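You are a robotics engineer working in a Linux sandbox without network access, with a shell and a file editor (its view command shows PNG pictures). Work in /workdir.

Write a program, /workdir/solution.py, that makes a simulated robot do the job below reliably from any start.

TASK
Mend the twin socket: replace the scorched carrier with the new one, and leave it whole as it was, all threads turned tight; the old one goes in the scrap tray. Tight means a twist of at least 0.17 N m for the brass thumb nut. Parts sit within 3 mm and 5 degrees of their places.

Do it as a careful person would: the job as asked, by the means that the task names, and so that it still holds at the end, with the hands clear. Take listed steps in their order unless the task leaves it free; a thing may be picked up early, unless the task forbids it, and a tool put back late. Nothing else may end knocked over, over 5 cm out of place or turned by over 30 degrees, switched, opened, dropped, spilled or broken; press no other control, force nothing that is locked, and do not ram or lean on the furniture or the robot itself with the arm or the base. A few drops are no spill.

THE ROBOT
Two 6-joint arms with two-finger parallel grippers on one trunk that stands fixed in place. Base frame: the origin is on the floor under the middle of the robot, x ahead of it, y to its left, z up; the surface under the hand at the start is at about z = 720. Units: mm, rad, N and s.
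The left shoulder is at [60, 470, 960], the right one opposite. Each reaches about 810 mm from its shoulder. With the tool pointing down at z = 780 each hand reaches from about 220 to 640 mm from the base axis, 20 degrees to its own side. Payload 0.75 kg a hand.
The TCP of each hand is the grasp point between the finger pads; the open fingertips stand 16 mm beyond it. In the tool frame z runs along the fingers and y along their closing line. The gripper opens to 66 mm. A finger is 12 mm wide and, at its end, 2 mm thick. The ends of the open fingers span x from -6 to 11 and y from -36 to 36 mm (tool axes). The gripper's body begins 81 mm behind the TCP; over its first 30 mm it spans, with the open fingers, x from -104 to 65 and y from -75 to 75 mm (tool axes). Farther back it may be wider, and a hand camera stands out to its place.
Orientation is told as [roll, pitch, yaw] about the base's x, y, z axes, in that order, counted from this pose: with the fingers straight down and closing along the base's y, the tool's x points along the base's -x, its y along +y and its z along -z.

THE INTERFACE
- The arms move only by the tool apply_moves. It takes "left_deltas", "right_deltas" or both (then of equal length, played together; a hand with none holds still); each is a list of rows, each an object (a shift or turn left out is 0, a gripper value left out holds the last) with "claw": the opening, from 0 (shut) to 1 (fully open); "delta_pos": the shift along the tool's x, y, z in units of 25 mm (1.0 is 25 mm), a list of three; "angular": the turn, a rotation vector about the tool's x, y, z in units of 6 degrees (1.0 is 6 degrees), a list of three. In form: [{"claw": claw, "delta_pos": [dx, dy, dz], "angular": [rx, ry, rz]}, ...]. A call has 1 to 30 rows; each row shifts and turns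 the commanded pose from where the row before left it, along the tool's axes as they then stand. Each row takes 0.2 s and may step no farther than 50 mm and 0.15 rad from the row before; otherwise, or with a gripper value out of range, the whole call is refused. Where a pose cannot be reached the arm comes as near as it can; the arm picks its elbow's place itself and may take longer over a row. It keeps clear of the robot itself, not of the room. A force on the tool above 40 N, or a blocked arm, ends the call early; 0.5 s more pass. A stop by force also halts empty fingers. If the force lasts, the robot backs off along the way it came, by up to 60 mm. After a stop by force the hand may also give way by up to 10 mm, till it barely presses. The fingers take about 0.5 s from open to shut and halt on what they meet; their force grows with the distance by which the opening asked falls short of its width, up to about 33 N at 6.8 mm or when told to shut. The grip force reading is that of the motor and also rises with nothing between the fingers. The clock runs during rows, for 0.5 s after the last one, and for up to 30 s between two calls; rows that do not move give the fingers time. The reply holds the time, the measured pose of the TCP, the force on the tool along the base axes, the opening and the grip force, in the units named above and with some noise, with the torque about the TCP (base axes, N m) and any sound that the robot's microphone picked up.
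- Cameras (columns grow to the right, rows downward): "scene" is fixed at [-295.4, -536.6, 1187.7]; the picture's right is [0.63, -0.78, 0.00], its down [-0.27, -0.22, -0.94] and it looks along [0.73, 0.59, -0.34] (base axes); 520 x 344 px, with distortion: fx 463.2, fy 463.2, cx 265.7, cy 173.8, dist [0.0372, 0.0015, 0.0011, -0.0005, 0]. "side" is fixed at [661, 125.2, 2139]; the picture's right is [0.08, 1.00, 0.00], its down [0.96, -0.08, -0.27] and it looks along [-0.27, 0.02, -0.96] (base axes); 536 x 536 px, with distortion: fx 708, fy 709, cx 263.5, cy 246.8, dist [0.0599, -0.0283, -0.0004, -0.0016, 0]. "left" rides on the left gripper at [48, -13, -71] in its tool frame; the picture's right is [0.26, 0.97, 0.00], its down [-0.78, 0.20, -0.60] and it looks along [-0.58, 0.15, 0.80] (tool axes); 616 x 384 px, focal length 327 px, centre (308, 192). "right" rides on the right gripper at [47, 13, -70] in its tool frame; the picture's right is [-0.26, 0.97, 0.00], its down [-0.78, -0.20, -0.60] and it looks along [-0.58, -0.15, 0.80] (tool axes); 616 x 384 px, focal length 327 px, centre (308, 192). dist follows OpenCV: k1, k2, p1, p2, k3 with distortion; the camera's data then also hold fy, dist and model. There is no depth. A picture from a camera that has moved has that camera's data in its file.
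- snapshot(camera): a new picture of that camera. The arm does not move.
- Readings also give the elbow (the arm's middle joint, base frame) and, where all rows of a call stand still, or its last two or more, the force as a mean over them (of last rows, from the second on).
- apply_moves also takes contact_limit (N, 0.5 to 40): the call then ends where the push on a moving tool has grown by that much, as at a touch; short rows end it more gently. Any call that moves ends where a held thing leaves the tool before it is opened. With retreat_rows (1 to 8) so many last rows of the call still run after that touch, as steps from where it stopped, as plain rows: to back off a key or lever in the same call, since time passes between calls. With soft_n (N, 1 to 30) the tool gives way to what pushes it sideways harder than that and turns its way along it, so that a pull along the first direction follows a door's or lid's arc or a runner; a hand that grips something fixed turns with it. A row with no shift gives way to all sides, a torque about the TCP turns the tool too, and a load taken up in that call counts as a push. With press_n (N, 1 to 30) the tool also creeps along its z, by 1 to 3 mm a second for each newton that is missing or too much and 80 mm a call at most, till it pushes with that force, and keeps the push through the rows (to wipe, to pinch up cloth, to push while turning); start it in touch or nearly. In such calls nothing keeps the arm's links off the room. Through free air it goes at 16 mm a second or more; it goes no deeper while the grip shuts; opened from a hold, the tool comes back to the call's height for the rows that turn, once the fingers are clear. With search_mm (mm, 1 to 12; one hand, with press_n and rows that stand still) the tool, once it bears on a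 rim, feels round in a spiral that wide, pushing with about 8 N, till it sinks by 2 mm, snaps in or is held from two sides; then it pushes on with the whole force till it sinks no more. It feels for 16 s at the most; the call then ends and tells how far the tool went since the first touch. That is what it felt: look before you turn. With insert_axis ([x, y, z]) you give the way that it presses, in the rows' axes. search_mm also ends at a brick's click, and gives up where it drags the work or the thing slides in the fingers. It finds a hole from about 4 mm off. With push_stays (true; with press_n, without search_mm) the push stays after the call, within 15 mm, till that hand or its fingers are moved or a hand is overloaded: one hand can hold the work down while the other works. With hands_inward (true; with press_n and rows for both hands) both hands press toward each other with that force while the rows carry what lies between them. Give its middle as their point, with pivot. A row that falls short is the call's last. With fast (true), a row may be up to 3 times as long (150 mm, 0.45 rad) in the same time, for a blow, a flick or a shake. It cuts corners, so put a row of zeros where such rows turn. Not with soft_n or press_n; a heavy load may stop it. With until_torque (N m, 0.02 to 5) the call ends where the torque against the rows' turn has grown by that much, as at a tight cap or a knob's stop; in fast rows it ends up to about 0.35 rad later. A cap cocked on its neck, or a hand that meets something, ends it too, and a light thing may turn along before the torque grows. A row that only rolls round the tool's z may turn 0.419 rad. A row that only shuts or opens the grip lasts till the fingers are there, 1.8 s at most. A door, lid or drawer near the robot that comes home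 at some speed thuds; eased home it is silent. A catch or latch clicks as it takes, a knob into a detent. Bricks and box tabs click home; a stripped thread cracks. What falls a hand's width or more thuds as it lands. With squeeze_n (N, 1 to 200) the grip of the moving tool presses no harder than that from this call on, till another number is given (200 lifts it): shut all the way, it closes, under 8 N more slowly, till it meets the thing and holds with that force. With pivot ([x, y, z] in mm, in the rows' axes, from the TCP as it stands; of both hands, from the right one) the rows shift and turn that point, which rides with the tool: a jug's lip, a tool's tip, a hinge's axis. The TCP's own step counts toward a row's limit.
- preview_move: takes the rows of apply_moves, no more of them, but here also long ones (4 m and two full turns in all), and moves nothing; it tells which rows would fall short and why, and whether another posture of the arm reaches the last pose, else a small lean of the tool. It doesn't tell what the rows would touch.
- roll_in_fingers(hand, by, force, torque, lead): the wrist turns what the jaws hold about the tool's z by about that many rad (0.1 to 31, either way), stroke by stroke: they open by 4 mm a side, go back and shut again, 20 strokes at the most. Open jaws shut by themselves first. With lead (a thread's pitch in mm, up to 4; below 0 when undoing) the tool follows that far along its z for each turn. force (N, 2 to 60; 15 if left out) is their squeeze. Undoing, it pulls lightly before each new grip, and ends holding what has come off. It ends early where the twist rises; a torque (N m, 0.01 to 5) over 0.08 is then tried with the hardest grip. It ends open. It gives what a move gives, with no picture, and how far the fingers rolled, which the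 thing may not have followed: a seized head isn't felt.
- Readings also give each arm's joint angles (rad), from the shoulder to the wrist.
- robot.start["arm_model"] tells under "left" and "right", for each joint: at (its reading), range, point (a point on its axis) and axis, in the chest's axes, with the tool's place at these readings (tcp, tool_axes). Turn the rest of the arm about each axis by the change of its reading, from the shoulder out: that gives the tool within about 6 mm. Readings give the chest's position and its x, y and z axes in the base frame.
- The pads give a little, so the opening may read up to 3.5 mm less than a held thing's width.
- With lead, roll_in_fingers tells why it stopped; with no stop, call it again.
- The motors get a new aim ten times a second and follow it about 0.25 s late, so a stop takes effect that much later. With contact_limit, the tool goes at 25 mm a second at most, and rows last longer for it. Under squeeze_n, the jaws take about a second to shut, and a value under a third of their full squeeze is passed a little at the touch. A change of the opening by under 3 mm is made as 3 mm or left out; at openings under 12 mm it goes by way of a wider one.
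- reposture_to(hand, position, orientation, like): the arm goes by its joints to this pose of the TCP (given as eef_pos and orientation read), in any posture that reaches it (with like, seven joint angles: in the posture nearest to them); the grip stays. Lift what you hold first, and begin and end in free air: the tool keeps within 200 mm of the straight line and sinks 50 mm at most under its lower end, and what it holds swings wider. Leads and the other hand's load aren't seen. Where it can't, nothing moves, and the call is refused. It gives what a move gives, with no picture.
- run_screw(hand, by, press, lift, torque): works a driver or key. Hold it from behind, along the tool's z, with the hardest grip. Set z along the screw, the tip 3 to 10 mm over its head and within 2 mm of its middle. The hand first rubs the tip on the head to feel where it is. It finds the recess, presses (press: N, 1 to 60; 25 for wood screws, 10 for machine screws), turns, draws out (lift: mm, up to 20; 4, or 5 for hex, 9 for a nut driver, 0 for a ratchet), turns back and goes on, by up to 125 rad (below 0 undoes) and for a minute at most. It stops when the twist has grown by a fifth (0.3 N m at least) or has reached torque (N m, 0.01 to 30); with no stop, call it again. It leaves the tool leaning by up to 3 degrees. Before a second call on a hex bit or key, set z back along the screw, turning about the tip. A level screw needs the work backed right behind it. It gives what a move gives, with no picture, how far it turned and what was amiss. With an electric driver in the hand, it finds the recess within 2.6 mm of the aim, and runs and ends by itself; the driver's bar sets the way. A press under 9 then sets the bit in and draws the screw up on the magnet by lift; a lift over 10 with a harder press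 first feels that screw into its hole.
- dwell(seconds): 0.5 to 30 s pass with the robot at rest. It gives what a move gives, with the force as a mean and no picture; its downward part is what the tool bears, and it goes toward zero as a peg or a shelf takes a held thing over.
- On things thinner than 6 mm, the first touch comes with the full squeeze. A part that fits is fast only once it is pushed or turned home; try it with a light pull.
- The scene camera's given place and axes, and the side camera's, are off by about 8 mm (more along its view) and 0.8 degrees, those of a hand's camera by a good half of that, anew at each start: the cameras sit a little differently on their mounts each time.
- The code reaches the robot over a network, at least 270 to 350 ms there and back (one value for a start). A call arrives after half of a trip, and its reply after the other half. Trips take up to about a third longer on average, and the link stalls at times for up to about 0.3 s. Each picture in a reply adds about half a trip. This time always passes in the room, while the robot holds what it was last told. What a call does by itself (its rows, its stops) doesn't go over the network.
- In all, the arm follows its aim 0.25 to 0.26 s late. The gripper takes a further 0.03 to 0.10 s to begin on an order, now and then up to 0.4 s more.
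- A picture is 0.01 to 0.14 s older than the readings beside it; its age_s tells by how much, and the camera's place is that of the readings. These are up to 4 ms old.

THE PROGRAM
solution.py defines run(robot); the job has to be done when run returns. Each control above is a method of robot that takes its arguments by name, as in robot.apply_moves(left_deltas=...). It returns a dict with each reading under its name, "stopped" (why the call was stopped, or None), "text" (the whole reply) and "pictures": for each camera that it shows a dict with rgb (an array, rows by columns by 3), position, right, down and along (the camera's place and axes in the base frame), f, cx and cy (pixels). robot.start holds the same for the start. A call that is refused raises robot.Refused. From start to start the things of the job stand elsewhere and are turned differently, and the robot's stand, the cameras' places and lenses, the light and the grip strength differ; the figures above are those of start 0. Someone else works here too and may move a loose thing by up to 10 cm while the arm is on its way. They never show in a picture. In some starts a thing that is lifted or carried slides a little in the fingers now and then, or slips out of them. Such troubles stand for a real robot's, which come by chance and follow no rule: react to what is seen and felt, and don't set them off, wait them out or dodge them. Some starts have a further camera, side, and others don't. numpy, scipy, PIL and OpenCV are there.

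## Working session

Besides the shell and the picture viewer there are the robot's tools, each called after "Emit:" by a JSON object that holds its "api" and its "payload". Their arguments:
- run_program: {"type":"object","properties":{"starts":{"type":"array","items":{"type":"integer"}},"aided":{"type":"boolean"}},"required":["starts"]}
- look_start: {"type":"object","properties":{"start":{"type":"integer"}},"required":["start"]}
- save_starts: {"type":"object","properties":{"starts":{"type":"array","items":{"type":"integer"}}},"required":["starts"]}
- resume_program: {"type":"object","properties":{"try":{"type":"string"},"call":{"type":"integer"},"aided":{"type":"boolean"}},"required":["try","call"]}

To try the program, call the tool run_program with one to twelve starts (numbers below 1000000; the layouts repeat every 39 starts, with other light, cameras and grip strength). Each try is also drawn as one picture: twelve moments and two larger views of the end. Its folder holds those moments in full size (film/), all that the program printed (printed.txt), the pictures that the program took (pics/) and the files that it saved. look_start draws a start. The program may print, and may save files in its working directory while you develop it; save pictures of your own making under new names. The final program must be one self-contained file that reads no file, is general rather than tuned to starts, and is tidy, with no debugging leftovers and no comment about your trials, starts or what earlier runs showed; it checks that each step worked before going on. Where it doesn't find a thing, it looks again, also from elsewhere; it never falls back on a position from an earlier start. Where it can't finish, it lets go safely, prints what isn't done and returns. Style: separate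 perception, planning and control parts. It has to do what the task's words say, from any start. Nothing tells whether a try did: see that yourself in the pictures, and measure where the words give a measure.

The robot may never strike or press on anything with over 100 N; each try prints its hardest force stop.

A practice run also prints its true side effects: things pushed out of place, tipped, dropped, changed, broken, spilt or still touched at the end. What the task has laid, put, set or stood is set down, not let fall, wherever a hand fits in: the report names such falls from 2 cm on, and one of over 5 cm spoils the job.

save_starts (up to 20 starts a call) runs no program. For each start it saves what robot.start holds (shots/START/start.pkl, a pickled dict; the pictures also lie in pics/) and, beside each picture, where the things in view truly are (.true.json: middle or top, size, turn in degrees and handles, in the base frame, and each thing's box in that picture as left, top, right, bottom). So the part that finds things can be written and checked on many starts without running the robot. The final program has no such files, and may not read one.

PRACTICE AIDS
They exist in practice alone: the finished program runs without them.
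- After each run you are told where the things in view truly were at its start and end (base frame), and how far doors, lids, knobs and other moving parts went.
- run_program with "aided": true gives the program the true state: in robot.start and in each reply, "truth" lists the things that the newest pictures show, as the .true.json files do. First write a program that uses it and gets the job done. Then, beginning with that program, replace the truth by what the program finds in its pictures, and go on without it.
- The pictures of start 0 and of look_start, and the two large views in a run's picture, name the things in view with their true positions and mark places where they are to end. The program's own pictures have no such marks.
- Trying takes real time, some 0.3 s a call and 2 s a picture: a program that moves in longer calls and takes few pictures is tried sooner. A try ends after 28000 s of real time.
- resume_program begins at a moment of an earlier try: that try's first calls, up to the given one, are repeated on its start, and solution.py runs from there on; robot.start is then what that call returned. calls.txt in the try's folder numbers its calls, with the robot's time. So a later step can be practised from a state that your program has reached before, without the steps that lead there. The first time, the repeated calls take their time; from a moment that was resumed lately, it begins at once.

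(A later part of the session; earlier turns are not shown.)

```bash
cd /workdir; ls; wc -l src/*; cat src/p0_geometry.py
```

```text
build
dev
pics
runs
shots
solution.py
src
start0
summ.txt
tools
  108 src/p0_geometry.py
  284 src/p1_tracker.py
  366 src/p2_scene.py
  237 src/p3_planning.py
  236 src/p4_control.py
  516 src/p5_job.py
 1747 total
"""Mends the twin socket: swaps the scorched carrier for the new one and closes the socket again.

The program has five parts: geometry, perception, planning, control and the job itself.
Lengths are in mm, angles in rad, and poses are 4 x 4 matrices.
"""
import itertools
from contextlib import contextmanager, suppress
from functools import partial

import cv2
import numpy as np
from scipy.ndimage import map_coordinates
from scipy.spatial.transform import Rotation

# ======================================================================================
# Geometry
# ======================================================================================

TABLE = 720.
FINGERTIP = 17.
X, Y, UP = np.eye(3)
FINGERS_DOWN = np.diag([-1., 1., -1.])


def turn(vector):
    return cv2.Rodrigues(np.array(vector, float))[0]


def turn_vector(matrix):
    return Rotation.from_matrix(matrix).as_rotvec()


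def nearest_turn(matrix):
    u, _, v = np.linalg.svd(matrix)
    return u @ v


def pose(position=(0, 0, 0), rotation=np.eye(3)):
    T = np.eye(4)
    T[:3, :3], T[:3, 3] = rotation, position
    return T


def level(position, yaw=0.):
    return pose(position, turn(UP * yaw))


def yaw_of(T):
    return np.arctan2(T[1, 0], T[0, 0])


def on_table(T):
    return level(np.r_[T[:2, 3], TABLE], yaw_of(T))


def inverse(T):
    return pose(-T[:3, :3].T @ T[:3, 3], T[:3, :3].T)


def apply(T, points):
    return np.asarray(points) @ T[:3, :3].T + T[:3, 3]


def shifted(T, shift):
    return pose(T[:3, 3] + shift, T[:3, :3])


def gap(A, B):
    """The shift and the turn from A to B, in the base's axes."""
    return np.r_[B[:3, 3] - A[:3, 3], turn_vector(B[:3, :3] @ A[:3, :3].T)]


def stepped(T, step):
    """T moved by a shift and a turn in the base's axes."""
    return pose(T[:3, 3] + step[:3], turn(step[3:]) @ T[:3, :3])


def offset(A, B):
    """The shift and the turn from A to B, in A's axes."""
    return gap(np.eye(4), inverse(A) @ B)


def nudged(T, step):
    """T moved by a shift and a turn in its own axes."""
    return T @ pose(step[:3], turn(step[3:]))


def norm(vector):
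    return np.linalg.norm(vector, axis=-1)


def unit(vector):
    return vector / (norm(vector)[..., None] + 1e-12)


def spread(shift, height, tilt, yaw):
    """The covariance of a pose, from its standard deviations in mm and degrees."""
    return np.diag(np.r_[np.broadcast_to(shift, 2), height, np.radians(np.r_[np.broadcast_to(tilt, 2), yaw])] ** 2)


class Trouble(Exception):
    """A step did not work, but may when tried again."""


class DeadEnd(Exception):
    """The job cannot go on."""
```

```bash
cd /workdir; cat src/p1_tracker.py
```

```text
# ======================================================================================
# Perception: fitting the outline of a model to a hand camera's picture
# ======================================================================================

# Colour channels; a shape names the one in which it is brighter than its surroundings.
# Metal may glare or look black, so on it any change of colour or brightness is an edge.
RED, WHITE, YELLOW, DARK, METAL, LIGHT = range(6)
CHANNELS = np.array([[1, -1, 0], [0, 0, .6], [.25, .5, -.75], [-.2, -.2, -.2], [.17, .33, -.5], [.2, .2, .2]], np.float32)

# Corners of convex pieces that cover one finger, with y counted from its pad.
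FINGER_PIECES = [
    [(7.6, 0, 17.2), (7.6, 2.2, 17.2), (-2.3, 0, 16.4), (18.5, 24.3, -36), (-20.7, 5, -36), (-20, 24, -36), (15, 5, -36)],
    [(24, 0, -47), (24, 22, -47), (15, 32, -45), (-20, 32, -45), (-20, 3, -45), (20, 0, -55), (20, 30, -55)]]


class View:
    """A picture of a hand camera."""

    def __init__(self, picture):
        self.rgb = np.asarray(picture['rgb'], np.float32)
        self.rows, self.columns = self.rgb.shape[:2]
        self.focal = picture['f']
        self.centre = np.array([picture['cx'], picture['cy']])
        axes = np.array([picture['right'], picture['down'], picture['along']], float).T
        self.stated = pose(picture['position'], nearest_turn(axes))
        self.planes = cv2.GaussianBlur(self.rgb, (0, 0), .7) @ CHANNELS.T
        self.blind = np.zeros((self.rows, self.columns), bool)
        self.eye = self.tool_read = None
        self.gradients = {}

    @property
    def camera(self):
        """The camera's pose in the base frame, as far as it is known now."""
        return self.eye.true(self.tool_read) @ inverse(self.eye.mount)

    def project(self, points):
        return points[..., :2] / np.maximum(points[..., 2:], 5.) * self.focal + self.centre

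    def pixel(self, uv):
        return (np.clip(uv[..., 1] + .5, 0, self.rows - 1).astype(int),
                np.clip(uv[..., 0] + .5, 0, self.columns - 1).astype(int))

    def sees(self, uv, margin=3):
        inside = (uv > margin).all(-1) & (uv < np.array([self.columns, self.rows]) - 1 - margin).all(-1)
        return inside & ~self.blind[self.pixel(uv)]

    def mask(self, corners):
        """Leaves out what lies behind a convex body, given by its corners in the camera's frame."""
        hull = cv2.convexHull(np.round(self.project(corners)).astype(np.int32))
        covered = cv2.fillConvexPoly(np.zeros(self.blind.shape, np.uint8), hull, 1)
        self.blind |= cv2.dilate(covered, np.ones((7, 7), np.uint8)) > 0

    def gradient(self, blur):
        if blur not in self.gradients:
            planes = [cv2.GaussianBlur(plane, (0, 0), blur) for plane in cv2.split(self.planes)]
            slopes = [[cv2.Sobel(plane, -1, 1, 0), cv2.Sobel(plane, -1, 0, 1)] for plane in planes]
            self.gradients[blur] = (np.array(slopes).transpose(0, 2, 3, 1) * (blur / 8)).astype(np.float16)
        return self.gradients[blur]


class Shape:
    """A piece of a model.

    edges(eye) gives rows of point, tangent and outward direction as seen from the eye;
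    hides(points, eye) tells which points it covers. A shape that is 'sunk' into the one
    listed before it is not covered by that one.
    """
    channel, weight, step, solid, sunk = None, 1., 3., False, False

    def __init__(self, at=(0, 0, 0), **fields):
        self.at = at if np.shape(at) == (4, 4) else pose(at)
        self.__dict__.update(fields)

    def segment(self, a, b, out):
        a, b = np.asarray(a, float), np.asarray(b, float)
        count = max(2, int(norm(b - a) / self.step))
        points = a + (b - a) * ((np.arange(count) + .5) / count)[:, None]
        return np.c_[points, np.tile(np.r_[unit(b - a), out], (count, 1))]

    def circle(self, height=0.):
        count = max(10, int(2 * np.pi * abs(self.radius) / self.step))
        angles = (np.arange(count) + .5) * 2 * np.pi / count
        out = np.c_[np.cos(angles), np.sin(angles), 0 * angles]
        return np.c_[out * self.radius + UP * height, np.cross(UP, out), out]


class Line(Shape):
    def edges(self, eye):
        return self.segment(self.a, self.b, self.out)


class Ring(Shape):
    """A round spot; with a radius below 0, a round gap in its channel."""

    def edges(self, eye):
        return self.circle()


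class Box(Shape):
    """Stands on its origin. Its edges are rounded, the upright ones by 'corner' more."""
    solid, rounding, corner = True, 0., 0.

    def edges(self, eye):
        middle = UP * self.size[2] / 2
        half, eye = np.array(self.size) / 2 - self.rounding, eye - middle
        rows = [np.zeros((0, 9))]
        for a, sb, sc in itertools.product(range(3), (-1, 1), (-1, 1)):
            along, b, c = np.eye(3)[a], np.eye(3)[a - 2] * sb, np.eye(3)[a - 1] * sc
            extra = self.corner * (a == 2)
            point = (b + c) * (half - extra)
            facing = sum((eye - point) @ side > 0 for side in (b, c))
            if facing == 1 or (facing == 2 and self.channel == METAL and a != 2):
                out = unit(np.cross(along, eye - point) if facing == 1 else b + c)
                out *= np.sign(out @ (b + c))
                point = middle + point + out * (self.rounding + extra)
                reach = along * (half[a] - .7 - self.corner + extra)
                rows.append(self.segment(point - reach, point + reach, out))
        return np.vstack(rows)

    def hides(self, points, eye):
        half = np.array(self.size) / 2 - (.35 * self.rounding + .25)
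        rays, points = eye - points + 1e-9, points - UP * self.size[2] / 2
        a, b = (-half - points) / rays, (half - points) / rays
        return np.maximum(np.minimum(a, b).max(1), 0) < np.minimum(np.maximum(a, b).min(1), 1)


class Cylinder(Shape):
    """Stands on its origin."""
    solid = True

    def edges(self, eye):
        foot, top = self.circle(), self.circle(self.height)
        near = foot[:, 6:] @ eye > self.radius
        rows = [top, foot[near]]
        if norm(eye[:2]) > 1.2 * self.radius:
            for side in (-1, 1):
                out = turn(UP * side * np.arccos(self.radius / norm(eye[:2]))) @ unit(eye * [1, 1, 0])
                rows.append(self.segment(out * self.radius, out * self.radius + UP * self.height, out))
        return np.vstack(rows)

    def hides(self, points, eye):
        rays = eye - points + 1e-9
        a, b = (.2 - points[:, 2]) / rays[:, 2], (self.height - .2 - points[:, 2]) / rays[:, 2]
        first, last = np.maximum(np.minimum(a, b), 0), np.minimum(np.maximum(a, b), 1)
        closest = np.clip(-(points * rays)[:, :2].sum(1) / norm(rays[:, :2]) ** 2, first, last)
        return (first < last) & (norm((points + rays * closest[:, None])[:, :2]) < self.radius - .2)


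def moved(shapes, T):
    return [type(shape)(**{**shape.__dict__, 'at': T @ shape.at}) for shape in shapes]


def contrast(channel, fall):
    """How much of an edge each point has; fall(channel) tells how a channel falls off outward there."""
    own, metal = fall(channel), channel == METAL
    return np.where(metal, np.hypot(own, .4 * fall(np.full_like(channel, LIGHT))), own) if metal.any() else own


class Outline:
    """The edge points of a model that the camera sees. T and the blockers are in the camera's frame."""

    def __init__(self, view, model, T, blockers=(), margin=3):
        eye, rows = inverse(T)[:3, 3], [np.zeros((0, 13))]
        body = -1
        for index, shape in enumerate(model):
            body = body if shape.sunk else index
            if shape.channel is not None:
                edges, R = shape.edges(apply(inverse(shape.at), eye)), shape.at[:3, :3]
                rows.append(np.c_[apply(shape.at, edges[:, :3]), edges[:, 3:6] @ R.T, edges[:, 6:] @ R.T,
                                  np.tile([shape.channel, shape.weight, index, body], (len(edges), 1))])
        rows = np.vstack(rows)
        keep = (apply(T, rows[:, :3])[:, 2] > 15) & view.sees(view.project(apply(T, rows[:, :3])), margin)
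        for index, shape in enumerate(list(model) + moved(blockers, inverse(T))):
            if shape.solid:
                local = inverse(shape.at)
                keep &= ~shape.hides(apply(local, rows[:, :3]), apply(local, eye)) | (rows[:, 11:] == index).any(1)
        rows = rows[keep]
        self.points, self.channel, self.weight = rows[:, :3], rows[:, 9].astype(int), rows[:, 10]
        self.shape = rows[:, 11].astype(int)
        self.uv = view.project(apply(T, self.points))
        self.along = unit(view.project(apply(T, self.points + .1 * rows[:, 3:6])) - self.uv)
        normal = self.along[:, ::-1] * [-1, 1]
        outward = view.project(apply(T, self.points + .1 * rows[:, 6:9])) - self.uv
        self.normal = normal * np.sign((outward * normal).sum(1, keepdims=True) + 1e-12)

    def peaks(self, view, reach):
        """The offsets along each normal at which the picture has a fitting edge, and how clear each is."""
        steps = np.arange(-reach - 1.5, reach + 2.)
        uv = (self.uv + np.array([-1.2, 0, 1.2])[:, None, None] * self.along)[:, :, None] + self.normal[:, None] * steps[:, None]

        def fall(channel):
            index = [uv[..., 1], uv[..., 0], np.broadcast_to(channel[:, None], uv.shape[:3])]
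            return -np.diff(map_coordinates(view.planes, index, order=1, mode='nearest').mean(0)).T

        drop = contrast(self.channel, fall).T
        a, b, c = drop[:, :-2], drop[:, 1:-1], drop[:, 2:]
        at = steps[1:-2] + .5 + np.clip(.5 * (a - c) / np.minimum(a - 2 * b + c, -1e-6), -.5, .5)
        seen = view.sees(self.uv[:, None] + self.normal[:, None] * at[..., None], 1)
        strength = np.where((b > a) & (b >= c) & (b > 0) & seen, b, 0)
        best = np.argsort(-strength, axis=1)[:, :3]
        at, strength = np.take_along_axis(at, best, 1), np.take_along_axis(strength, best, 1)
        return at, strength ** 2 / (strength ** 2 + 2.5 ** 2) * np.sqrt(strength / (strength[:, :1] + 1e-6))


class Fit:
    """A model's pose T in the camera, fitted to the picture's edges from a first guess.

    share is the part of the outline that lies on edges. info and pull are the curvature and
    the slope, at T, of the log likelihood that the picture gives.
    """

    def __init__(self, view, model, T, prior, doubt, blockers=(), swell=.6):
        self.T, self.share, self.count, self.score = T, 0., 0, -np.inf
        known = np.zeros((8, 8))
        known[:6, :6], known[6:, 6:] = np.linalg.inv(doubt), np.eye(2) / swell ** 2
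        bloom = np.zeros(2)
        for scale in (5, 3, 1.8, 1.2, .9):
            outline = Outline(view, model, T, blockers)
            if len(outline.points) < 8:
                return
            at, clear = outline.peaks(view, int(2.5 * scale + 2))
            blooms = np.c_[np.array([0, 1, 0, -1, 0, 1])[outline.channel], np.isin(outline.channel, (YELLOW, METAL))]
            weight = outline.weight / (4 * scale ** 2)
            for _ in range(3):
                points = apply(T, outline.points)
                miss = at - (((view.project(points) - outline.uv) * outline.normal).sum(1) + blooms @ bloom)[:, None]
                match = clear * np.exp(-.5 * (miss / scale) ** 2)
                match /= match.sum(1, keepdims=True) + .15
                across = outline.normal * view.focal / points[:, 2:]
                slope = np.c_[across, -(across * points[:, :2]).sum(1) / points[:, 2]] @ T[:3, :3]
                J = np.c_[slope, np.cross(outline.points, slope), blooms]
                H = (J.T * match.sum(1) * weight) @ J + known
                step = np.linalg.solve(H, J.T @ ((match * miss).sum(1) * weight) - known @ np.r_[offset(prior, T), bloom])
                T, bloom = nudged(T, step[:6]), bloom + step[6:]
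        self.T, self.outline, self.count = T, outline, len(outline.points)
        self.hit = (clear * np.exp(-.5 * (miss / 1.2) ** 2)).max(1)
        self.share = np.average(self.hit, weights=outline.weight)
        self.pull = known[:6, :6] @ offset(prior, T)
        self.doubt = np.linalg.inv(H)[:6, :6]
        self.info = np.linalg.inv(self.doubt) - known[:6, :6]
        self.score = (self.hit - .25) @ outline.weight - .5 * offset(prior, T) @ self.pull

    @property
    def good(self):
        return self.count >= 15 and self.share >= .5


def guesses(view, model, prior, doubt, blockers):
    """A few distinct poses near the prior whose outlines lie well on the picture's edges."""
    outline = Outline(view, model, prior, blockers, margin=-60)
    if len(outline.points) < 8:
        return []
    random = np.random.default_rng(0)
    some = random.permutation(len(outline.points))[:160]
    points, normal, root = outline.points[some], outline.normal[some], np.linalg.cholesky(doubt)

    def projected(samples):
        steps = samples @ root.T
        turned = np.einsum('kij,nj->kni', Rotation.from_rotvec(steps[:, 3:]).as_matrix(), points)
        return view.project(apply(prior, turned + steps[:, None, :3]))

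    samples = random.normal(size=(2500, 6)) * random.uniform(.3, 1.4, (2500, 1))
    for blur, jitter in ((6, .3), (4, .18), (2.5, .1), (2.5, 0)):
        uv = projected(samples)
        slopes, pixels = view.gradient(blur), view.pixel(uv)
        edge = np.maximum(contrast(outline.channel[some], lambda channel: -(slopes[(channel, *pixels)] * normal).sum(-1)), 0)
        rating = ((edge / (edge + 6) - .12) * view.sees(uv, 1)) @ outline.weight[some] - .15 * (samples ** 2).sum(1)
        samples = samples[np.argsort(-rating)[:40]]
        if jitter:
            noise = random.normal(size=(800, 6)) * jitter * random.uniform(.2, 1, (800, 1))
            samples = np.r_[samples, np.repeat(samples, 20, 0) + noise]
    uv, chosen = projected(samples), []
    for index in range(len(samples)):
        if all(np.abs(((uv[index] - uv[other]) * normal).sum(1)).mean() > 2.5 for other in chosen):
            chosen.append(index)
    return [nudged(prior, root @ samples[index]) for index in chosen[:3]]


def locate(view, model, prior, doubt, blockers=(), **options):
    """The best fit of a model near its prior pose in the camera; doubt is in the model's axes."""
    starts = [prior] + guesses(view, model, prior, doubt, blockers)
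    return max((Fit(view, model, T, prior, doubt, blockers, **options) for T in starts), key=lambda fit: fit.score)
```

```bash
cd /workdir; cat src/p2_scene.py
```

```text
# ======================================================================================
# Perception: the parts, and where they are
# ======================================================================================

CORNERS = list(itertools.product((-1, 1), (-1, 1)))
STUD_X, STUD_HEIGHT = 60., 54.
SLOT_Y, SLOT_FLOOR = 9.5, 8.
GUIDE_HEIGHT = 6.
TRAY_FLOOR = 4.

# Kinds of surface in the table map; STRANGE is whatever does not look like bare table.
REDDISH, WHITISH, BRASSY, STRANGE = range(4)


class Part:
    """A thing of the job, with its origin at the middle of its underside and x along its length.

    local is its pose in its parent, which is another part, an arm, or None for the table.
    marks tell how it shows in the table map: kind of surface, outer size, inner size and weight.
    It is gripped across its width, with the fingertips at tip_height above its underside, and
    it comes clear of its seat when lifted by depth. On its way in it may catch at the heights
    in rims. If it hides its seat when held, the seat is looked at from so far aside.
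    The hand may have one of the turns and leans; the jaws can turn a loose part by one of the skews.
    """
    marks = ()
    tilt = .15
    blur = spread(.1, .15, .08, .08)
    shows_well = True
    tip_height, opening, squeeze, depth = 4., 66., 20., GUIDE_HEIGHT
    rims, aside = [GUIDE_HEIGHT], 0.
    turns, leans, skews = np.radians([0, 180]), np.radians([-10, 0, 8, 16, 23, 30]), [0.]
    easy_lean = .35

    def __init__(self, name, parent=None, position=(0, 0, 0)):
        self.name, self.parent = name, parent
        self.seat = pose(position)
        self.local = None if parent is None else self.seat
        self.failed_grasps = []

    @property
    def T(self):
        return self.local if self.parent is None else self.parent.T @ self.local

    @property
    def root(self):
        return self.parent.root if isinstance(self.parent, Part) else self

    @property
    def height(self):
        return self.size[2]

    @property
    def held_well(self):
        """Whether the fingers that hold it still reach at least half as far down it as they should."""
        return apply(inverse(self.local), UP * FINGERTIP)[2] < (self.tip_height + self.size[2]) / 2

    def corners(self, T):
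        """The corners of its underside when it is at T."""
        return apply(T, np.c_[CORNERS, np.zeros(4)] * self.size / 2)


def outlined(kind, length, width):
    return [(kind, (length, width), (0, 0), 1.), (kind, (length + 36, width + 36), (length + 14, width + 14), -.8)]


class Block(Part):
    size = (200., 100., 20.)
    height = size[2] + STUD_HEIGHT + 4
    marks = [(REDDISH, (200, 100), (165, 70), 1.), (WHITISH, (150, 56), (0, 0), .5), (REDDISH, (236, 136), (214, 114), -1.)]
    shapes = ([Box(size=size, rounding=4.5, channel=RED, step=5.)]
              + [Ring((side * 88.3, 0, 20), radius=2.8, channel=DARK, sunk=True) for side in (-1, 1)]
              + [Box((x * 29.6, y * 23.1, 20), size=(19.5, 2.6, GUIDE_HEIGHT), rounding=.8, channel=WHITE) for x, y in CORNERS]
              + [Box((side * 38, 0, 20), size=(2.6, 31, GUIDE_HEIGHT), rounding=.8, channel=WHITE) for side in (-1, 1)]
              + [Cylinder((side * STUD_X, 0, 20), radius=3., height=STUD_HEIGHT) for side in (-1, 1)])


class Cover(Part):
    size = (152., 58., 40.)
    marks = outlined(WHITISH, 152, 58)
    tip_height, squeeze, depth = 20., 25., STUD_HEIGHT
    rims, aside = [STUD_HEIGHT, 24., 10.], 85.
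    shapes = ([Box(size=(152.2, 58.3, 40), rounding=6., channel=WHITE, step=4.)]
              + [Ring((x * 23, y * SLOT_Y, 30.8), radius=2.6, channel=DARK, sunk=True, step=1.5) for x, y in CORNERS])


class Nut(Part):
    size = (24., 24., 12.)
    marks = outlined(BRASSY, 20, 20)
    tip_height, opening, squeeze, depth = 3.8, 36., 33., 8.
    rims, tight = [depth], False
    turns, leans, easy_lean = np.radians(np.arange(0, 360, 45)), np.radians([0, 16, 30]), .12
    shapes = [Cylinder((0, 0, 2.3), radius=12.15, height=8.8, channel=METAL, step=2.),
              Ring((0, 0, 11.1), radius=3.1, channel=METAL, sunk=True, step=1.5)]


class Bar(Part):
    size = (58., 8., 20.)
    marks = outlined(BRASSY, 58, 12)
    tip_height, opening, depth = 11.5, 14.5, 9.
    rims = [depth]
    shapes = ([Box(size=size, rounding=1.5, channel=METAL, step=2.)]
              + [Ring((side * 22.8, 0, 20), radius=2.3, channel=DARK, sunk=True, step=1.5) for side in (-1, 1)]
              + [Ring((0, 0, 20.3), radius=2.6, channel=METAL, sunk=True, step=1.5)])


class NewCarrier(Part):
    size = (72., 42., 17.)
    marks = outlined(WHITISH, 72, 42)
    tilt, aside, skews = 7., 45., np.radians([0, -35, -20, 20, 35])
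    shapes = ([Box(size=size, rounding=1.3, channel=WHITE, step=2.5)]
              + [Line(a=(-30, s * SLOT_Y + y * 4.8, 17), b=(30, s * SLOT_Y + y * 4.8, 17), out=-y * Y,
                      channel=LIGHT, sunk=True, step=2.5) for s, y in CORNERS]
              + [Line(a=(x * 30, s * SLOT_Y - 4, 17), b=(x * 30, s * SLOT_Y + 4, 17), out=-x * X,
                      channel=LIGHT, sunk=True, step=1.5) for s, x in CORNERS])


class OldCarrier(Part):
    size, skews = NewCarrier.size, NewCarrier.skews
    marks = outlined(STRANGE, 72, 42)
    shows_well = False
    shapes = [Box(size=size, rounding=.4, channel=YELLOW, step=2.5)]


class Tray(Part):
    size = (140., 110., 28.)
    marks = outlined(REDDISH, 134, 104) + [(WHITISH, (134, 104), (0, 0), -1.)]
    blur = spread(3, 4, 3, 2)
    shapes = [Box(size=size, rounding=2., channel=RED, step=6., solid=False)]


class Eye:
    """A hand camera: how it sits on the tool, and how far the tool's true pose is from its reading."""

    def __init__(self, picture, tool_read, width):
        view = View(picture)
        self.stated_mount = inverse(view.stated) @ tool_read
        self.mount = self.fit_mount(view, width)
        self.local = np.eye(4)
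        self.last_read = tool_read

    def fit_mount(self, view, width):
        """The tool's pose in the camera, from the outline of the fingers."""
        lines = []
        for side in (-1, 1):
            for a, b, out, step in (((8.18, 3.26, 14), (13.93, 14.97, -14), (1, 1, 0), 1.),
                                    ((6, -.13, 17.08), (-2, .02, 16.42), (0, -.3, 1), .6),
                                    ((-3.1, .21, 14), (-12.96, 2.87, -14), (-1, -1, 0), 1.)):
                a, b, out = np.array([a + Y * width / 2, b + Y * width / 2, out]) * [1, side, 1]
                lines.append(Line(a=a, b=b, out=out, channel=DARK, step=step))
        fit = locate(view, moved(lines, self.stated_mount), np.eye(4), spread(4.5, 4.5, .25, .25), swell=.3)
        return fit.T @ self.stated_mount if fit.good else self.stated_mount

    def true(self, read):
        return pose(read[:3, 3] + self.local[:3, 3], self.local[:3, :3] @ read[:3, :3])

    def as_read(self, T):
        """The readings for one true pose or for an array of them."""
        read = np.array(T)
        read[..., :3, 3] -= self.local[:3, 3]
        read[..., :3, :3] = self.local[:3, :3].T @ read[..., :3, :3]
        return read

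    def view(self, picture, width):
        view = View(picture)
        for side, piece in itertools.product((-1, 1), FINGER_PIECES):
            view.mask(apply(self.mount, (np.array(piece) + Y * width / 2) * [1, side, 1]))
        view.eye, view.tool_read = self, view.stated @ self.stated_mount
        return view


class TableMap:
    """What some views show at a height, which may differ from cell to cell, as a grid over x and y."""
    CELL = 3.
    POINTS = np.stack(np.meshgrid(np.arange(120, 700, CELL), np.arange(-480, 680, CELL), indexing='ij'), -1)

    def __init__(self, views, height):
        points = np.dstack([self.POINTS, np.broadcast_to(height, self.POINTS.shape[:2])])
        total, weights = 0, 1e-12
        for view in views:
            local = apply(inverse(view.camera), points)
            uv = view.project(local).astype(np.float32)
            steepness = (view.camera[2, 3] - height) / norm(local)
            weight = view.sees(uv) * (local[..., 2] > 0) * (steepness > .5) * steepness ** 16
            colours = cv2.remap(cv2.GaussianBlur(view.rgb, (0, 0), 1.), uv[..., 0], uv[..., 1], cv2.INTER_LINEAR)
            total = total + self.surfaces(colours, colours[weight > 0]) * weight[..., None]
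            weights = weights + weight
        self.kinds = (total / weights[..., None]).astype(np.float32)
        self.seen = weights > 1e-9

    @staticmethod
    def surfaces(colours, seen):
        grey = seen[(np.ptp(seen, axis=1) < .25 * seen.max(1)) & (seen.max(1) > 35)]
        r, g, b = np.moveaxis((colours + 6) / (np.median(grey, axis=0) + 6 if len(grey) else 110), -1, 0)
        warm, yellow, least = (r - g) / (r + g), (g - b) / (g + b), np.minimum(np.minimum(r, g), b)
        reddish = np.clip((warm - .08) / .08, 0, 1) * np.clip((.4 - yellow) / .1, 0, 1)
        whitish = np.clip((least - 1.2) / .3, 0, 1)
        brassy = np.clip((yellow - .2) / .12, 0, 1) * np.clip((.2 - warm) / .05, 0, 1)
        strange = np.maximum(np.clip((np.hypot(warm, yellow) - .05) / .05, 0, 1), np.clip((least - 1.4) / .3, 0, 1))
        return np.dstack([reddish, whitish, brassy, strange])

    @classmethod
    def covered(cls, part, T, margin):
        """The cells under a part at the pose T."""
        local = (cls.POINTS - T[:2, 3]) @ T[:2, :2]
        return (np.abs(local) < np.array(part.size[:2]) / 2 + margin).all(-1)

    @classmethod
    def stamp(cls, size, yaw, radius):
        """A rectangle turned by yaw, as a square patch of cells."""
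        steps = np.arange(-int(radius / cls.CELL) - 1, int(radius / cls.CELL) + 2) * cls.CELL
        local = np.stack(np.meshgrid(steps, steps, indexing='ij'), -1) @ turn(UP * yaw)[:2, :2]
        return np.clip((np.array(size) / 2 - np.abs(local)).min(-1) / cls.CELL + .5, 0, 1) * (size[0] > 0)

    def candidates(self, part, others, where):
        """The cells and yaws at which the map looks most like the part, and how much; others are known things."""
        kinds = self.kinds.copy()
        for other in others:
            for kind in (other.marks[0][0], STRANGE):
                kinds[..., kind][self.covered(other, other.T, 6)] = 0
        yaws, scores = np.radians(np.arange(0, 180, 6)), []
        for yaw in yaws:
            score = 0
            for kind, outer, inner, weight in part.marks:
                ring = self.stamp(outer, yaw, norm(outer) / 2) - self.stamp(inner, yaw, norm(outer) / 2)
                score = score + cv2.filter2D(kinds[..., kind], -1, ring * weight / ring.sum(), borderType=cv2.BORDER_CONSTANT)
            scores.append(score)
        best, found = np.max(scores, axis=0) * where, []
        while len(found) < 4 and best.max() > .15:
            cell = np.unravel_index(best.argmax(), best.shape)
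            found.append((cell, yaws[np.argmax(scores, axis=0)[cell]], best[cell]))
            best[norm(self.POINTS - self.POINTS[cell]) < max(20, part.size[1] / 2)] = 0
        return found


class Scene:
    """The parts and the two eyes. One Kalman filter holds the eyes' errors and the poses on the table."""

    def __init__(self, eyes):
        top = Block.size[2]
        self.block, self.tray, self.new = Block('socket'), Tray('scrap tray'), NewCarrier('new carrier')
        self.old = OldCarrier('scorched carrier', self.block, UP * top)
        self.cover = Cover('cover', self.block, UP * top)
        self.bars = [Bar('contact bar', self.old, (0, side * SLOT_Y, SLOT_FLOOR)) for side in (-1, 1)]
        self.nuts = [Nut('thumb nut', self.block, (side * STUD_X, 0, top + Cover.size[2])) for side in (-1, 1)]
        self.parts = [self.block, self.tray, self.new, self.old, self.cover] + self.bars + self.nuts
        self.bodies = list(eyes) + self.parts
        self.doubt = np.zeros((6 * len(self.bodies),) * 2)
        for eye in eyes:
            self.loosen(eye, spread(3, 4, 2.5, 3.5))

    def slot(self, body):
        index = 6 * self.bodies.index(body)
        return slice(index, index + 6)

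    def loosen(self, body, doubt):
        self.doubt[self.slot(body), self.slot(body)] += doubt

    def lay(self, part, T, doubt):
        """Notes that a part lies on the table at T."""
        part.parent, part.local = None, T
        self.doubt[self.slot(part)], self.doubt[:, self.slot(part)] = 0, 0
        self.loosen(part, doubt)

    def known(self):
        return [part for part in self.parts if part.root.local is not None]

    def standing(self):
        return [part for part in self.known() if part.parent is None]

    def family(self, part):
        """A part and all that rides on it."""
        return [part] + [member for child in self.parts if child.parent is part for member in self.family(child)]

    def model(self, part):
        shapes = list(part.shapes)
        for child in self.parts:
            if child.parent is part:
                own = moved(self.model(child), child.local)
                for shape in own[:0 if child.shows_well else len(child.shapes)]:
                    shape.channel = None
                shapes += own
        return shapes

    def blockers(self, view, part):
        """The shapes of all other parts, in the camera's frame."""
        family, camera = self.family(part), inverse(view.camera)
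        return [shape for other in self.known() if other not in family
                for shape in moved([shape for shape in other.shapes if shape.solid], camera @ other.T)]

    def account_for_travel(self, view):
        """An eye's error changes with the arm's posture."""
        way = gap(view.eye.last_read, view.tool_read)
        far, turned = min(norm(way[:3]), 300), min(norm(way[3:]), 2)
        view.eye.last_read = view.tool_read
        shift, tilt = .1 + .008 * far + 1.2 * turned, .04 + .0015 * far + .3 * turned
        self.loosen(view.eye, spread(shift, shift, tilt, tilt))

    def sensitivity(self, view, part):
        """How the part's pose in the camera, in the part's axes, follows from the filter's state."""
        H, R = np.zeros((6, len(self.doubt))), np.kron(np.eye(2), part.T[:3, :3].T)
        lever = np.eye(6)
        lever[:3, 3:] = np.cross(part.T[:3, 3] - view.eye.true(view.tool_read)[:3, 3], np.eye(3))
        H[:, self.slot(part)], H[:, self.slot(view.eye)] = R, -R @ lever
        return H

    def absorb(self, view, part, fit):
        H = self.sensitivity(view, part)
        expected = H @ self.doubt @ H.T + part.blur
        gain = self.doubt @ H.T @ np.linalg.inv(np.eye(6) + fit.info @ expected)
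        step = gain @ (fit.info @ offset(inverse(view.camera) @ part.T, fit.T) + fit.pull)
        self.doubt -= gain @ fit.info @ H @ self.doubt
        self.doubt = (self.doubt + self.doubt.T) / 2
        for body in self.bodies:
            if body.local is not None and getattr(body, 'parent', None) is None:
                body.local = stepped(body.local, step[self.slot(body)])

    def track(self, view, part):
        """Fits a part on the table, with all that rides on it, where it is expected; tells whether it is there."""
        self.account_for_travel(view)
        H = self.sensitivity(view, part)
        doubt = 2 * H @ self.doubt @ H.T + spread(.5, .5, .25, .25) + part.blur
        model, expected, blockers = self.model(part), inverse(view.camera) @ part.T, self.blockers(view, part)
        fit = locate(view, model, expected, doubt, blockers)
        if fit.share < .7:
            wider = locate(view, model, expected, doubt + spread(15, 0, 0, 8), blockers)
            if wider.good and wider.share > max(.6, fit.share + .1):
                self.loosen(part, spread(30, 0, 0, 15))
                fit = wider
        if fit.good:
            self.absorb(view, part, fit)
        return fit.good

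    def measure(self, view, part, doubt):
        """Fits a part that rides on another or in a hand; tells whether it is there."""
        fit = locate(view, self.model(part), inverse(view.camera) @ part.T, doubt, self.blockers(view, part))
        if fit.good:
            part.local = inverse(part.parent.T) @ view.camera @ fit.T
        return fit.good

    def search(self, views, part, where, dropped=False):
        """Looks for a part in those cells of the table; a dropped one may lie on others. Tells whether it was found."""
        family = self.family(part)
        others = [other for other in self.known() if other not in family and other.root.parent is None]
        floor, model, found = np.full(where.shape, TABLE), self.model(part), []
        for other in others if dropped else ():
            top = other.T[2, 3] + (TRAY_FLOOR if other is self.tray else other.size[2])
            floor = np.maximum(floor, top * TableMap.covered(other, other.T, 0))
        for eye in {view.eye: None for view in views}:
            own = [view for view in views if view.eye is eye]
            for cell, yaw, likeness in TableMap(own, floor + .8 * part.size[2]).candidates(part, others, where):
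                if part.local is not None and np.cos(yaw - yaw_of(part.T)) < 0:
                    yaw += np.pi
                T = level(np.r_[TableMap.POINTS[cell], floor[cell]], yaw)
                height, tilt = (4 + .2 * (floor[cell] - TABLE), 9) if dropped else (.2 + part.tilt / 2, part.tilt)
                view = max(own, key=lambda view: len(Outline(view, model, inverse(view.camera) @ T).points) / norm(gap(T, view.camera)[:3]))
                fit = locate(view, model, inverse(view.camera) @ T, spread(7, 6 + height / 2, max(3, tilt), 5), self.blockers(view, part))
                T = view.camera @ fit.T
                if fit.good and fit.share > .55 and np.degrees(np.arccos(min(T[2, 2], 1))) < 12 + 1.3 * tilt:
                    T = level(np.r_[T[:2, 3], floor[cell] + part.tilt / 2], yaw_of(T))
                    found.append((fit.score * (.5 + likeness), fit, view, T, spread(100, height, tilt, 30)))
        if found:
            _, fit, view, T, doubt = max(found, key=lambda option: option[0])
            self.lay(part, T, doubt)
            self.account_for_travel(view)
            self.absorb(view, part, fit)
        return bool(found)
```

```bash
cd /workdir; cat src/p3_planning.py
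```

```text
# ======================================================================================
# Planning
# ======================================================================================

LONGEST_REACH, NUT_REACH = 594., 582.
OUT_OF_REACH = 1e3

# The robot keeps these balls on its hands (centre and radius) off the edge of its stand (x and z).
HAND_BALLS = np.array([(8, 39, -44, 32), (8, -39, -44, 32), (0, 42, -88, 43), (0, -42, -88, 43), (-86, 0, -113, 36), (48, 0, -84, 24)])
STAND_EDGE = np.array([170., 829.])


def rolled(T, angle):
    """The tool pose T after the last joint has turned on by the angle."""
    return T @ level((0, 0, 0), -angle)


def at_height(T, height):
    return shifted(T, UP * (height - T[2, 3]))


class Kinematics:
    """The six moving joints of an arm, in terms of the poses that the robot reads."""
    JOINTS = [0, 1, 3, 4, 5, 6]

    def __init__(self, start, side):
        model, chest = start['arm_model'][side], pose(start['chest position'], nearest_turn(np.array(start['chest axes']).T))
        self.zero = np.array(model['at'])[self.JOINTS]
        self.points = apply(chest, model['point'])[self.JOINTS]
        self.axes = unit(np.array(model['axis']) @ chest[:3, :3].T)[self.JOINTS]
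        self.tool = chest @ pose(model['tcp'], nearest_turn(np.array(model['tool_axes']).T))
        self.shoulder, elbow, wrist = self.points[[1, 2, 4]]
        self.length, self.hand_length = norm(elbow - self.shoulder) + norm(wrist - elbow), norm(self.tool[:3, 3] - wrist)

    def forward(self, joints):
        """The tool's pose, and how it follows each joint."""
        T, points, axes = np.eye(4), [], []
        for point, axis, angle in zip(self.points, self.axes, joints - self.zero):
            points.append(apply(T, point))
            axes.append(T[:3, :3] @ axis)
            R = turn(axis * angle)
            T = T @ pose(point - R @ point, R)
        T = T @ self.tool
        return T, np.c_[np.cross(axes, T[:3, 3] - points), axes].T

    def solve(self, T, joints):
        """The joint angles for the pose T that are next to the given ones."""
        weights = np.repeat([1., 200.], 3)
        for _ in range(50):
            reached, J = self.forward(joints)
            miss, J = gap(reached, T) * weights, J * weights[:, None]
            if np.abs(miss).max() < 1e-3:
                break
            step = np.linalg.solve(J.T @ J + np.eye(6), J.T @ miss)
            joints = joints + step / max(1, np.abs(step).max() / .3)
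        return joints

    def wrist(self, T):
        """The way from the shoulder to the wrist."""
        return T[..., :3, 3] - self.hand_length * T[..., :3, 2] - self.shoulder

    def reach(self, joints):
        """How far out the wrist is."""
        return norm(self.wrist(self.forward(joints)[0])[:2])

    def posture(self, T):
        """The wrist's distance from the shoulder, its bend and the hand's roll, for one pose or many."""
        wrist, fingers, closing = self.wrist(T), T[..., :3, 2], T[..., :3, 1]
        slope = np.arccos(np.minimum(norm(wrist) / self.length, 1)) - np.arcsin(unit(wrist)[..., 2])
        forearm = unit(wrist * [1, 1, 0]) * np.cos(slope)[..., None] - UP * np.sin(slope)[..., None]
        hinge = np.cross(forearm, fingers)
        bend = np.arctan2((hinge * unit(np.cross(UP, wrist))).sum(-1), (forearm * fingers).sum(-1))
        return norm(wrist), bend, np.arctan2((np.cross(closing, hinge) * fingers).sum(-1), (hinge * closing).sum(-1))

    def within_reach(self, T):
        wrist = self.wrist(T)
        return shifted(T, -unit(wrist) * max(0, norm(wrist) - LONGEST_REACH - 5))

    def path(self, A, B, step):
        """Poses along the straight way from A to B that keep the hand's roll within its range."""
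        first, last = self.posture(A)[2], self.posture(B)[2]
        way = gap(rolled(A, -first), rolled(B, -last))
        count = int(np.ceil(max(norm(way[:3]) / step, norm(way[3:]) / .09, abs(last - first) / .11, 1)))
        shares = np.arange(1, count + 1) / count
        if count > 1:
            shares = np.r_[.35 / count, shares[:-1], 1 - .3 / count, 1]
        return [self.within_reach(rolled(stepped(rolled(A, -first), way * share), first + (last - first) * share))
                for share in shares]


def grasps(part):
    """The tool's possible poses in the part's frame, and what their leans cost."""
    poses, costs = [], []
    for yaw, lean in itertools.product(part.turns, part.leans):
        R = turn(UP * yaw) @ FINGERS_DOWN @ turn(Y * lean)
        poses.append(pose(UP * (part.tip_height + 6) - R[:, 2] * (FINGERTIP - 6), R))
        costs.append((lean / part.easy_lean) ** 2 * (1 if lean > 0 else 3))
    return np.array(poses), np.array(costs)


def hand_points(opening):
    """Points on the fingers, the gripper's body and the camera."""
    finger = np.vstack(FINGER_PIECES + [[(12, 13, -10), (-11, 13, -10)]]) + Y * opening / 2
    body = list(itertools.product((-104, -62, -20, 22, 65), (-75, -38, 0, 38, 75), (-81,)))
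    return np.vstack([finger, finger * [1, -1, 1], body, [(48, 0, -52), (72, 0, -66)]])


class Planner:
    """Chooses arms, grasps, places to put things down, and heights to travel at."""

    def __init__(self, scene, arms):
        self.scene, self.arms = scene, arms
        self.clutter = self.unsure = np.ones(TableMap.POINTS.shape[:2], np.float32)
        self.range = np.any([norm(TableMap.POINTS - arm.kinematics.shoulder[:2]) < 660 for arm in arms], axis=0)

    def map_table(self, views):
        """Notes what is bare table: the seen, plain stretch between the things that stand on it."""
        table = TableMap(views, TABLE + 3)
        corners = np.vstack([part.corners(part.T)[:, :2] for part in self.scene.standing()])
        corners = np.r_[corners - [45, 0], np.c_[np.full(len(corners), STAND_EDGE[0] + 60), corners[:, 1]]]
        cells = np.round((corners - TableMap.POINTS[0, 0]) / TableMap.CELL).astype(np.int32)
        between = cv2.fillConvexPoly(np.zeros(self.clutter.shape, np.uint8), cv2.convexHull(cells[:, ::-1].copy()), 1)
        beyond = cv2.distanceTransform(1 - between, cv2.DIST_L2, 3) * TableMap.CELL
        self.clutter = np.float32(cv2.blur(table.kinds[..., STRANGE], (3, 3)) > .5)
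        self.unsure = np.float32(np.maximum(.3 * ~table.seen, np.clip(beyond / 80, 0, 1)))

    def avoid(self, part, T):
        self.clutter[TableMap.covered(part, T, 5)] = 1

    def strain(self, arm, tools, part, apart=()):
        """What it costs to have the tool at each of these poses, working on the part among the others."""
        read = arm.eye.as_read(tools)
        distance, bend, roll = arm.kinematics.posture(read)
        points, balls = (local @ np.swapaxes(T[..., :3, :3], -1, -2) + T[..., None, :3, 3]
                         for local, T in ((hand_points(part.opening), tools), (HAND_BALLS[:, :3], read)))
        room = (norm(np.maximum(balls[..., ::2] - STAND_EDGE, 0)) - HAND_BALLS[:, 3]).min(-1)
        cost = sum(np.maximum(excess, 0) ** 2 for excess in ((distance - 520) / 30, (.7 - bend) / .2, (15 - room) / 4)) + .05 * roll ** 2
        barred = (distance > LONGEST_REACH - 5) | (bend < .15) | (bend > 2.1) | (np.abs(roll) > 2.8) | (room < 0)
        for other in self.scene.standing():
            if other not in apart:
                local = np.abs(apply(inverse(other.T), points))
                cost = cost + 30 * (local < [other.size[0] / 2 + 8, other.size[1] / 2 + 8, other.height + 8]).all(-1).any(-1)
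        return cost + OUT_OF_REACH * barred

    def grasp(self, part, goals=(), onto=None, source=True):
        """The cheapest cost, arm and grasp for taking the part and setting it at one of the goals."""
        poses, leaning = grasps(part)
        options = []
        for arm, skew in itertools.product(self.arms, part.skews if source and part.parent is None else [0.]):
            cost, askew = leaning + 10 * abs(skew), level((0, 0, 0), skew) @ poses
            if source:
                cost += self.strain(arm, part.T @ askew, part, [part.root])
                cost += 5 * sum(np.isclose(askew, failed).all((1, 2)) for failed in part.failed_grasps)
            if len(goals):
                cost += self.strain(arm, np.array(goals)[:, None] @ poses, part, [part.root, onto.root]).min(0)
            options.append((cost.min(), arm, askew[cost.argmin()]))
        return min(options, key=lambda option: option[0])

    def seat(self, arm, part, onto, seats):
        """Of equal seats for a held part, the one that suits the arm best."""
        tools = onto.T @ np.array(seats) @ inverse(part.local)
        return seats[self.strain(arm, tools, part, [onto.root]).argmin()]

    def parking(self, arm, part, taker=None, worth=OUT_OF_REACH):
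        """A free place on the table for a held part; worth is what it may cost to have it in the taker's reach."""
        crowded = np.zeros_like(self.clutter)
        for other in self.scene.standing():
            crowded[TableMap.covered(other, other.T, 10)] = 1
        places, costs = [], []
        for turned in np.radians(np.arange(-180, 180, 30)):
            yaw, cost = yaw_of(part.T) + turned, .1 * turned ** 2
            for grid, margin, weight in ((self.clutter, 10, part.size[0] * 4), (self.clutter, 30, 12), (self.unsure, 12, 50),
                                         (crowded, 15, 400), (crowded, 45, 15)):
                size = np.array(part.size[:2]) + 2 * margin
                stamp = TableMap.stamp(size, yaw, norm(size) / 2)
                cost = cost + weight * cv2.filter2D(grid, -1, stamp / stamp.sum(), borderType=cv2.BORDER_REPLICATE)
            cost = (cost + norm(TableMap.POINTS - part.T[:2, 3]) / 250 + ((TableMap.POINTS[..., 0] - 340) / 70) ** 2)[::4, ::4].ravel()
            for cell in np.argsort(cost)[:500]:
                places.append(level(np.r_[TableMap.POINTS[::4, ::4].reshape(-1, 2)[cell], TABLE], yaw))
                costs.append(cost[cell])
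        places = np.array(places)
        costs = np.array(costs) + self.strain(arm, places @ inverse(part.local), part)
        if taker is not None:
            poses, leaning = grasps(part)
            costs += np.min([self.strain(taker, places @ grasp, part) + lean for grasp, lean in zip(poses, leaning)], axis=0).clip(0, worth)
        if costs.min() >= OUT_OF_REACH:
            raise DeadEnd(f'there is no place to put the {part.name} down')
        return places[costs.argmin()]

    def travel_height(self, arm, goal):
        """The tool's lowest height that takes the fingers and their load over all on the way."""
        here, load = arm.T, arm.held
        way = here[:3, 3] + np.linspace(0, 1, 30)[:, None] * (goal[:3, 3] - here[:3, 3])
        radius, below, top = 55., FINGERTIP + 12, TABLE + 15
        if load is not None:
            radius = max(radius, norm(np.array(load.size[:2])) / 2 + 15)
            below = max(here[2, 3] - load.corners(load.T)[:, 2].min(), FINGERTIP)
        for other in self.scene.standing():
            outside = np.abs(apply(inverse(other.T), way)[:, :2]) - np.array(other.size[:2]) / 2
            if norm(np.maximum(outside, 0)).min() < radius:
                top = max(top, other.T[2, 3] + other.height)
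        return top + 10 + below

    def nut_arm(self, nut, shift=np.zeros(3)):
        """The arm that is nearest to a nut's stud, and its wrist's distance when it works there."""
        tool = shifted(self.scene.block.T @ nut.seat @ pose(UP * 45, FINGERS_DOWN), shift)
        return min(((arm, norm(arm.kinematics.wrist(arm.eye.as_read(tool)))) for arm in self.arms), key=lambda pair: pair[1])

    def socket_cost(self, shift):
        """What it costs to work on the socket once it has been slid by so much."""
        scene = self.scene
        short = max(self.nut_arm(nut, shift)[1] for nut in scene.nuts) - (NUT_REACH - 10)
        worst = max(self.grasp(part, [shifted(part.T, shift)], scene.block, source=False)[0]
                    for part in [scene.cover, scene.old] + scene.bars if part.root is scene.block)
        return 10 * max(short, 0) + 5 * worst

    def socket_shift(self):
        """The slide, if any is called for, that best brings all of the socket within reach."""
        block = self.scene.block
        if self.socket_cost(np.zeros(3)) < 100:
            return np.zeros(3)
        taken = self.clutter + self.unsure >= 1
        for other in self.scene.standing():
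            taken |= TableMap.covered(other, other.T, 10)
        taken &= ~TableMap.covered(block, block.T, 22)

        def cost(shift):
            return norm(shift) + self.socket_cost(shift) + .3 * taken[TableMap.covered(block, shifted(block.T, shift), 5)].sum()
        return min((turn(UP * yaw) @ X * length for yaw in np.radians(range(0, 360, 20)) for length in range(10, 130, 8)), key=cost)

    @staticmethod
    def viewpoint(arm, point, height):
        """A tool pose at that height from which the camera looks at the point."""
        way = (point - arm.kinematics.shoulder) * [1, 1, 0]
        position = arm.kinematics.shoulder * [1, 1, 0] + unit(way) * np.clip(norm(way) - 45, 170, 500) + UP * height
        return level(position, np.arctan2(way[1], way[0])) @ pose(rotation=FINGERS_DOWN)
```

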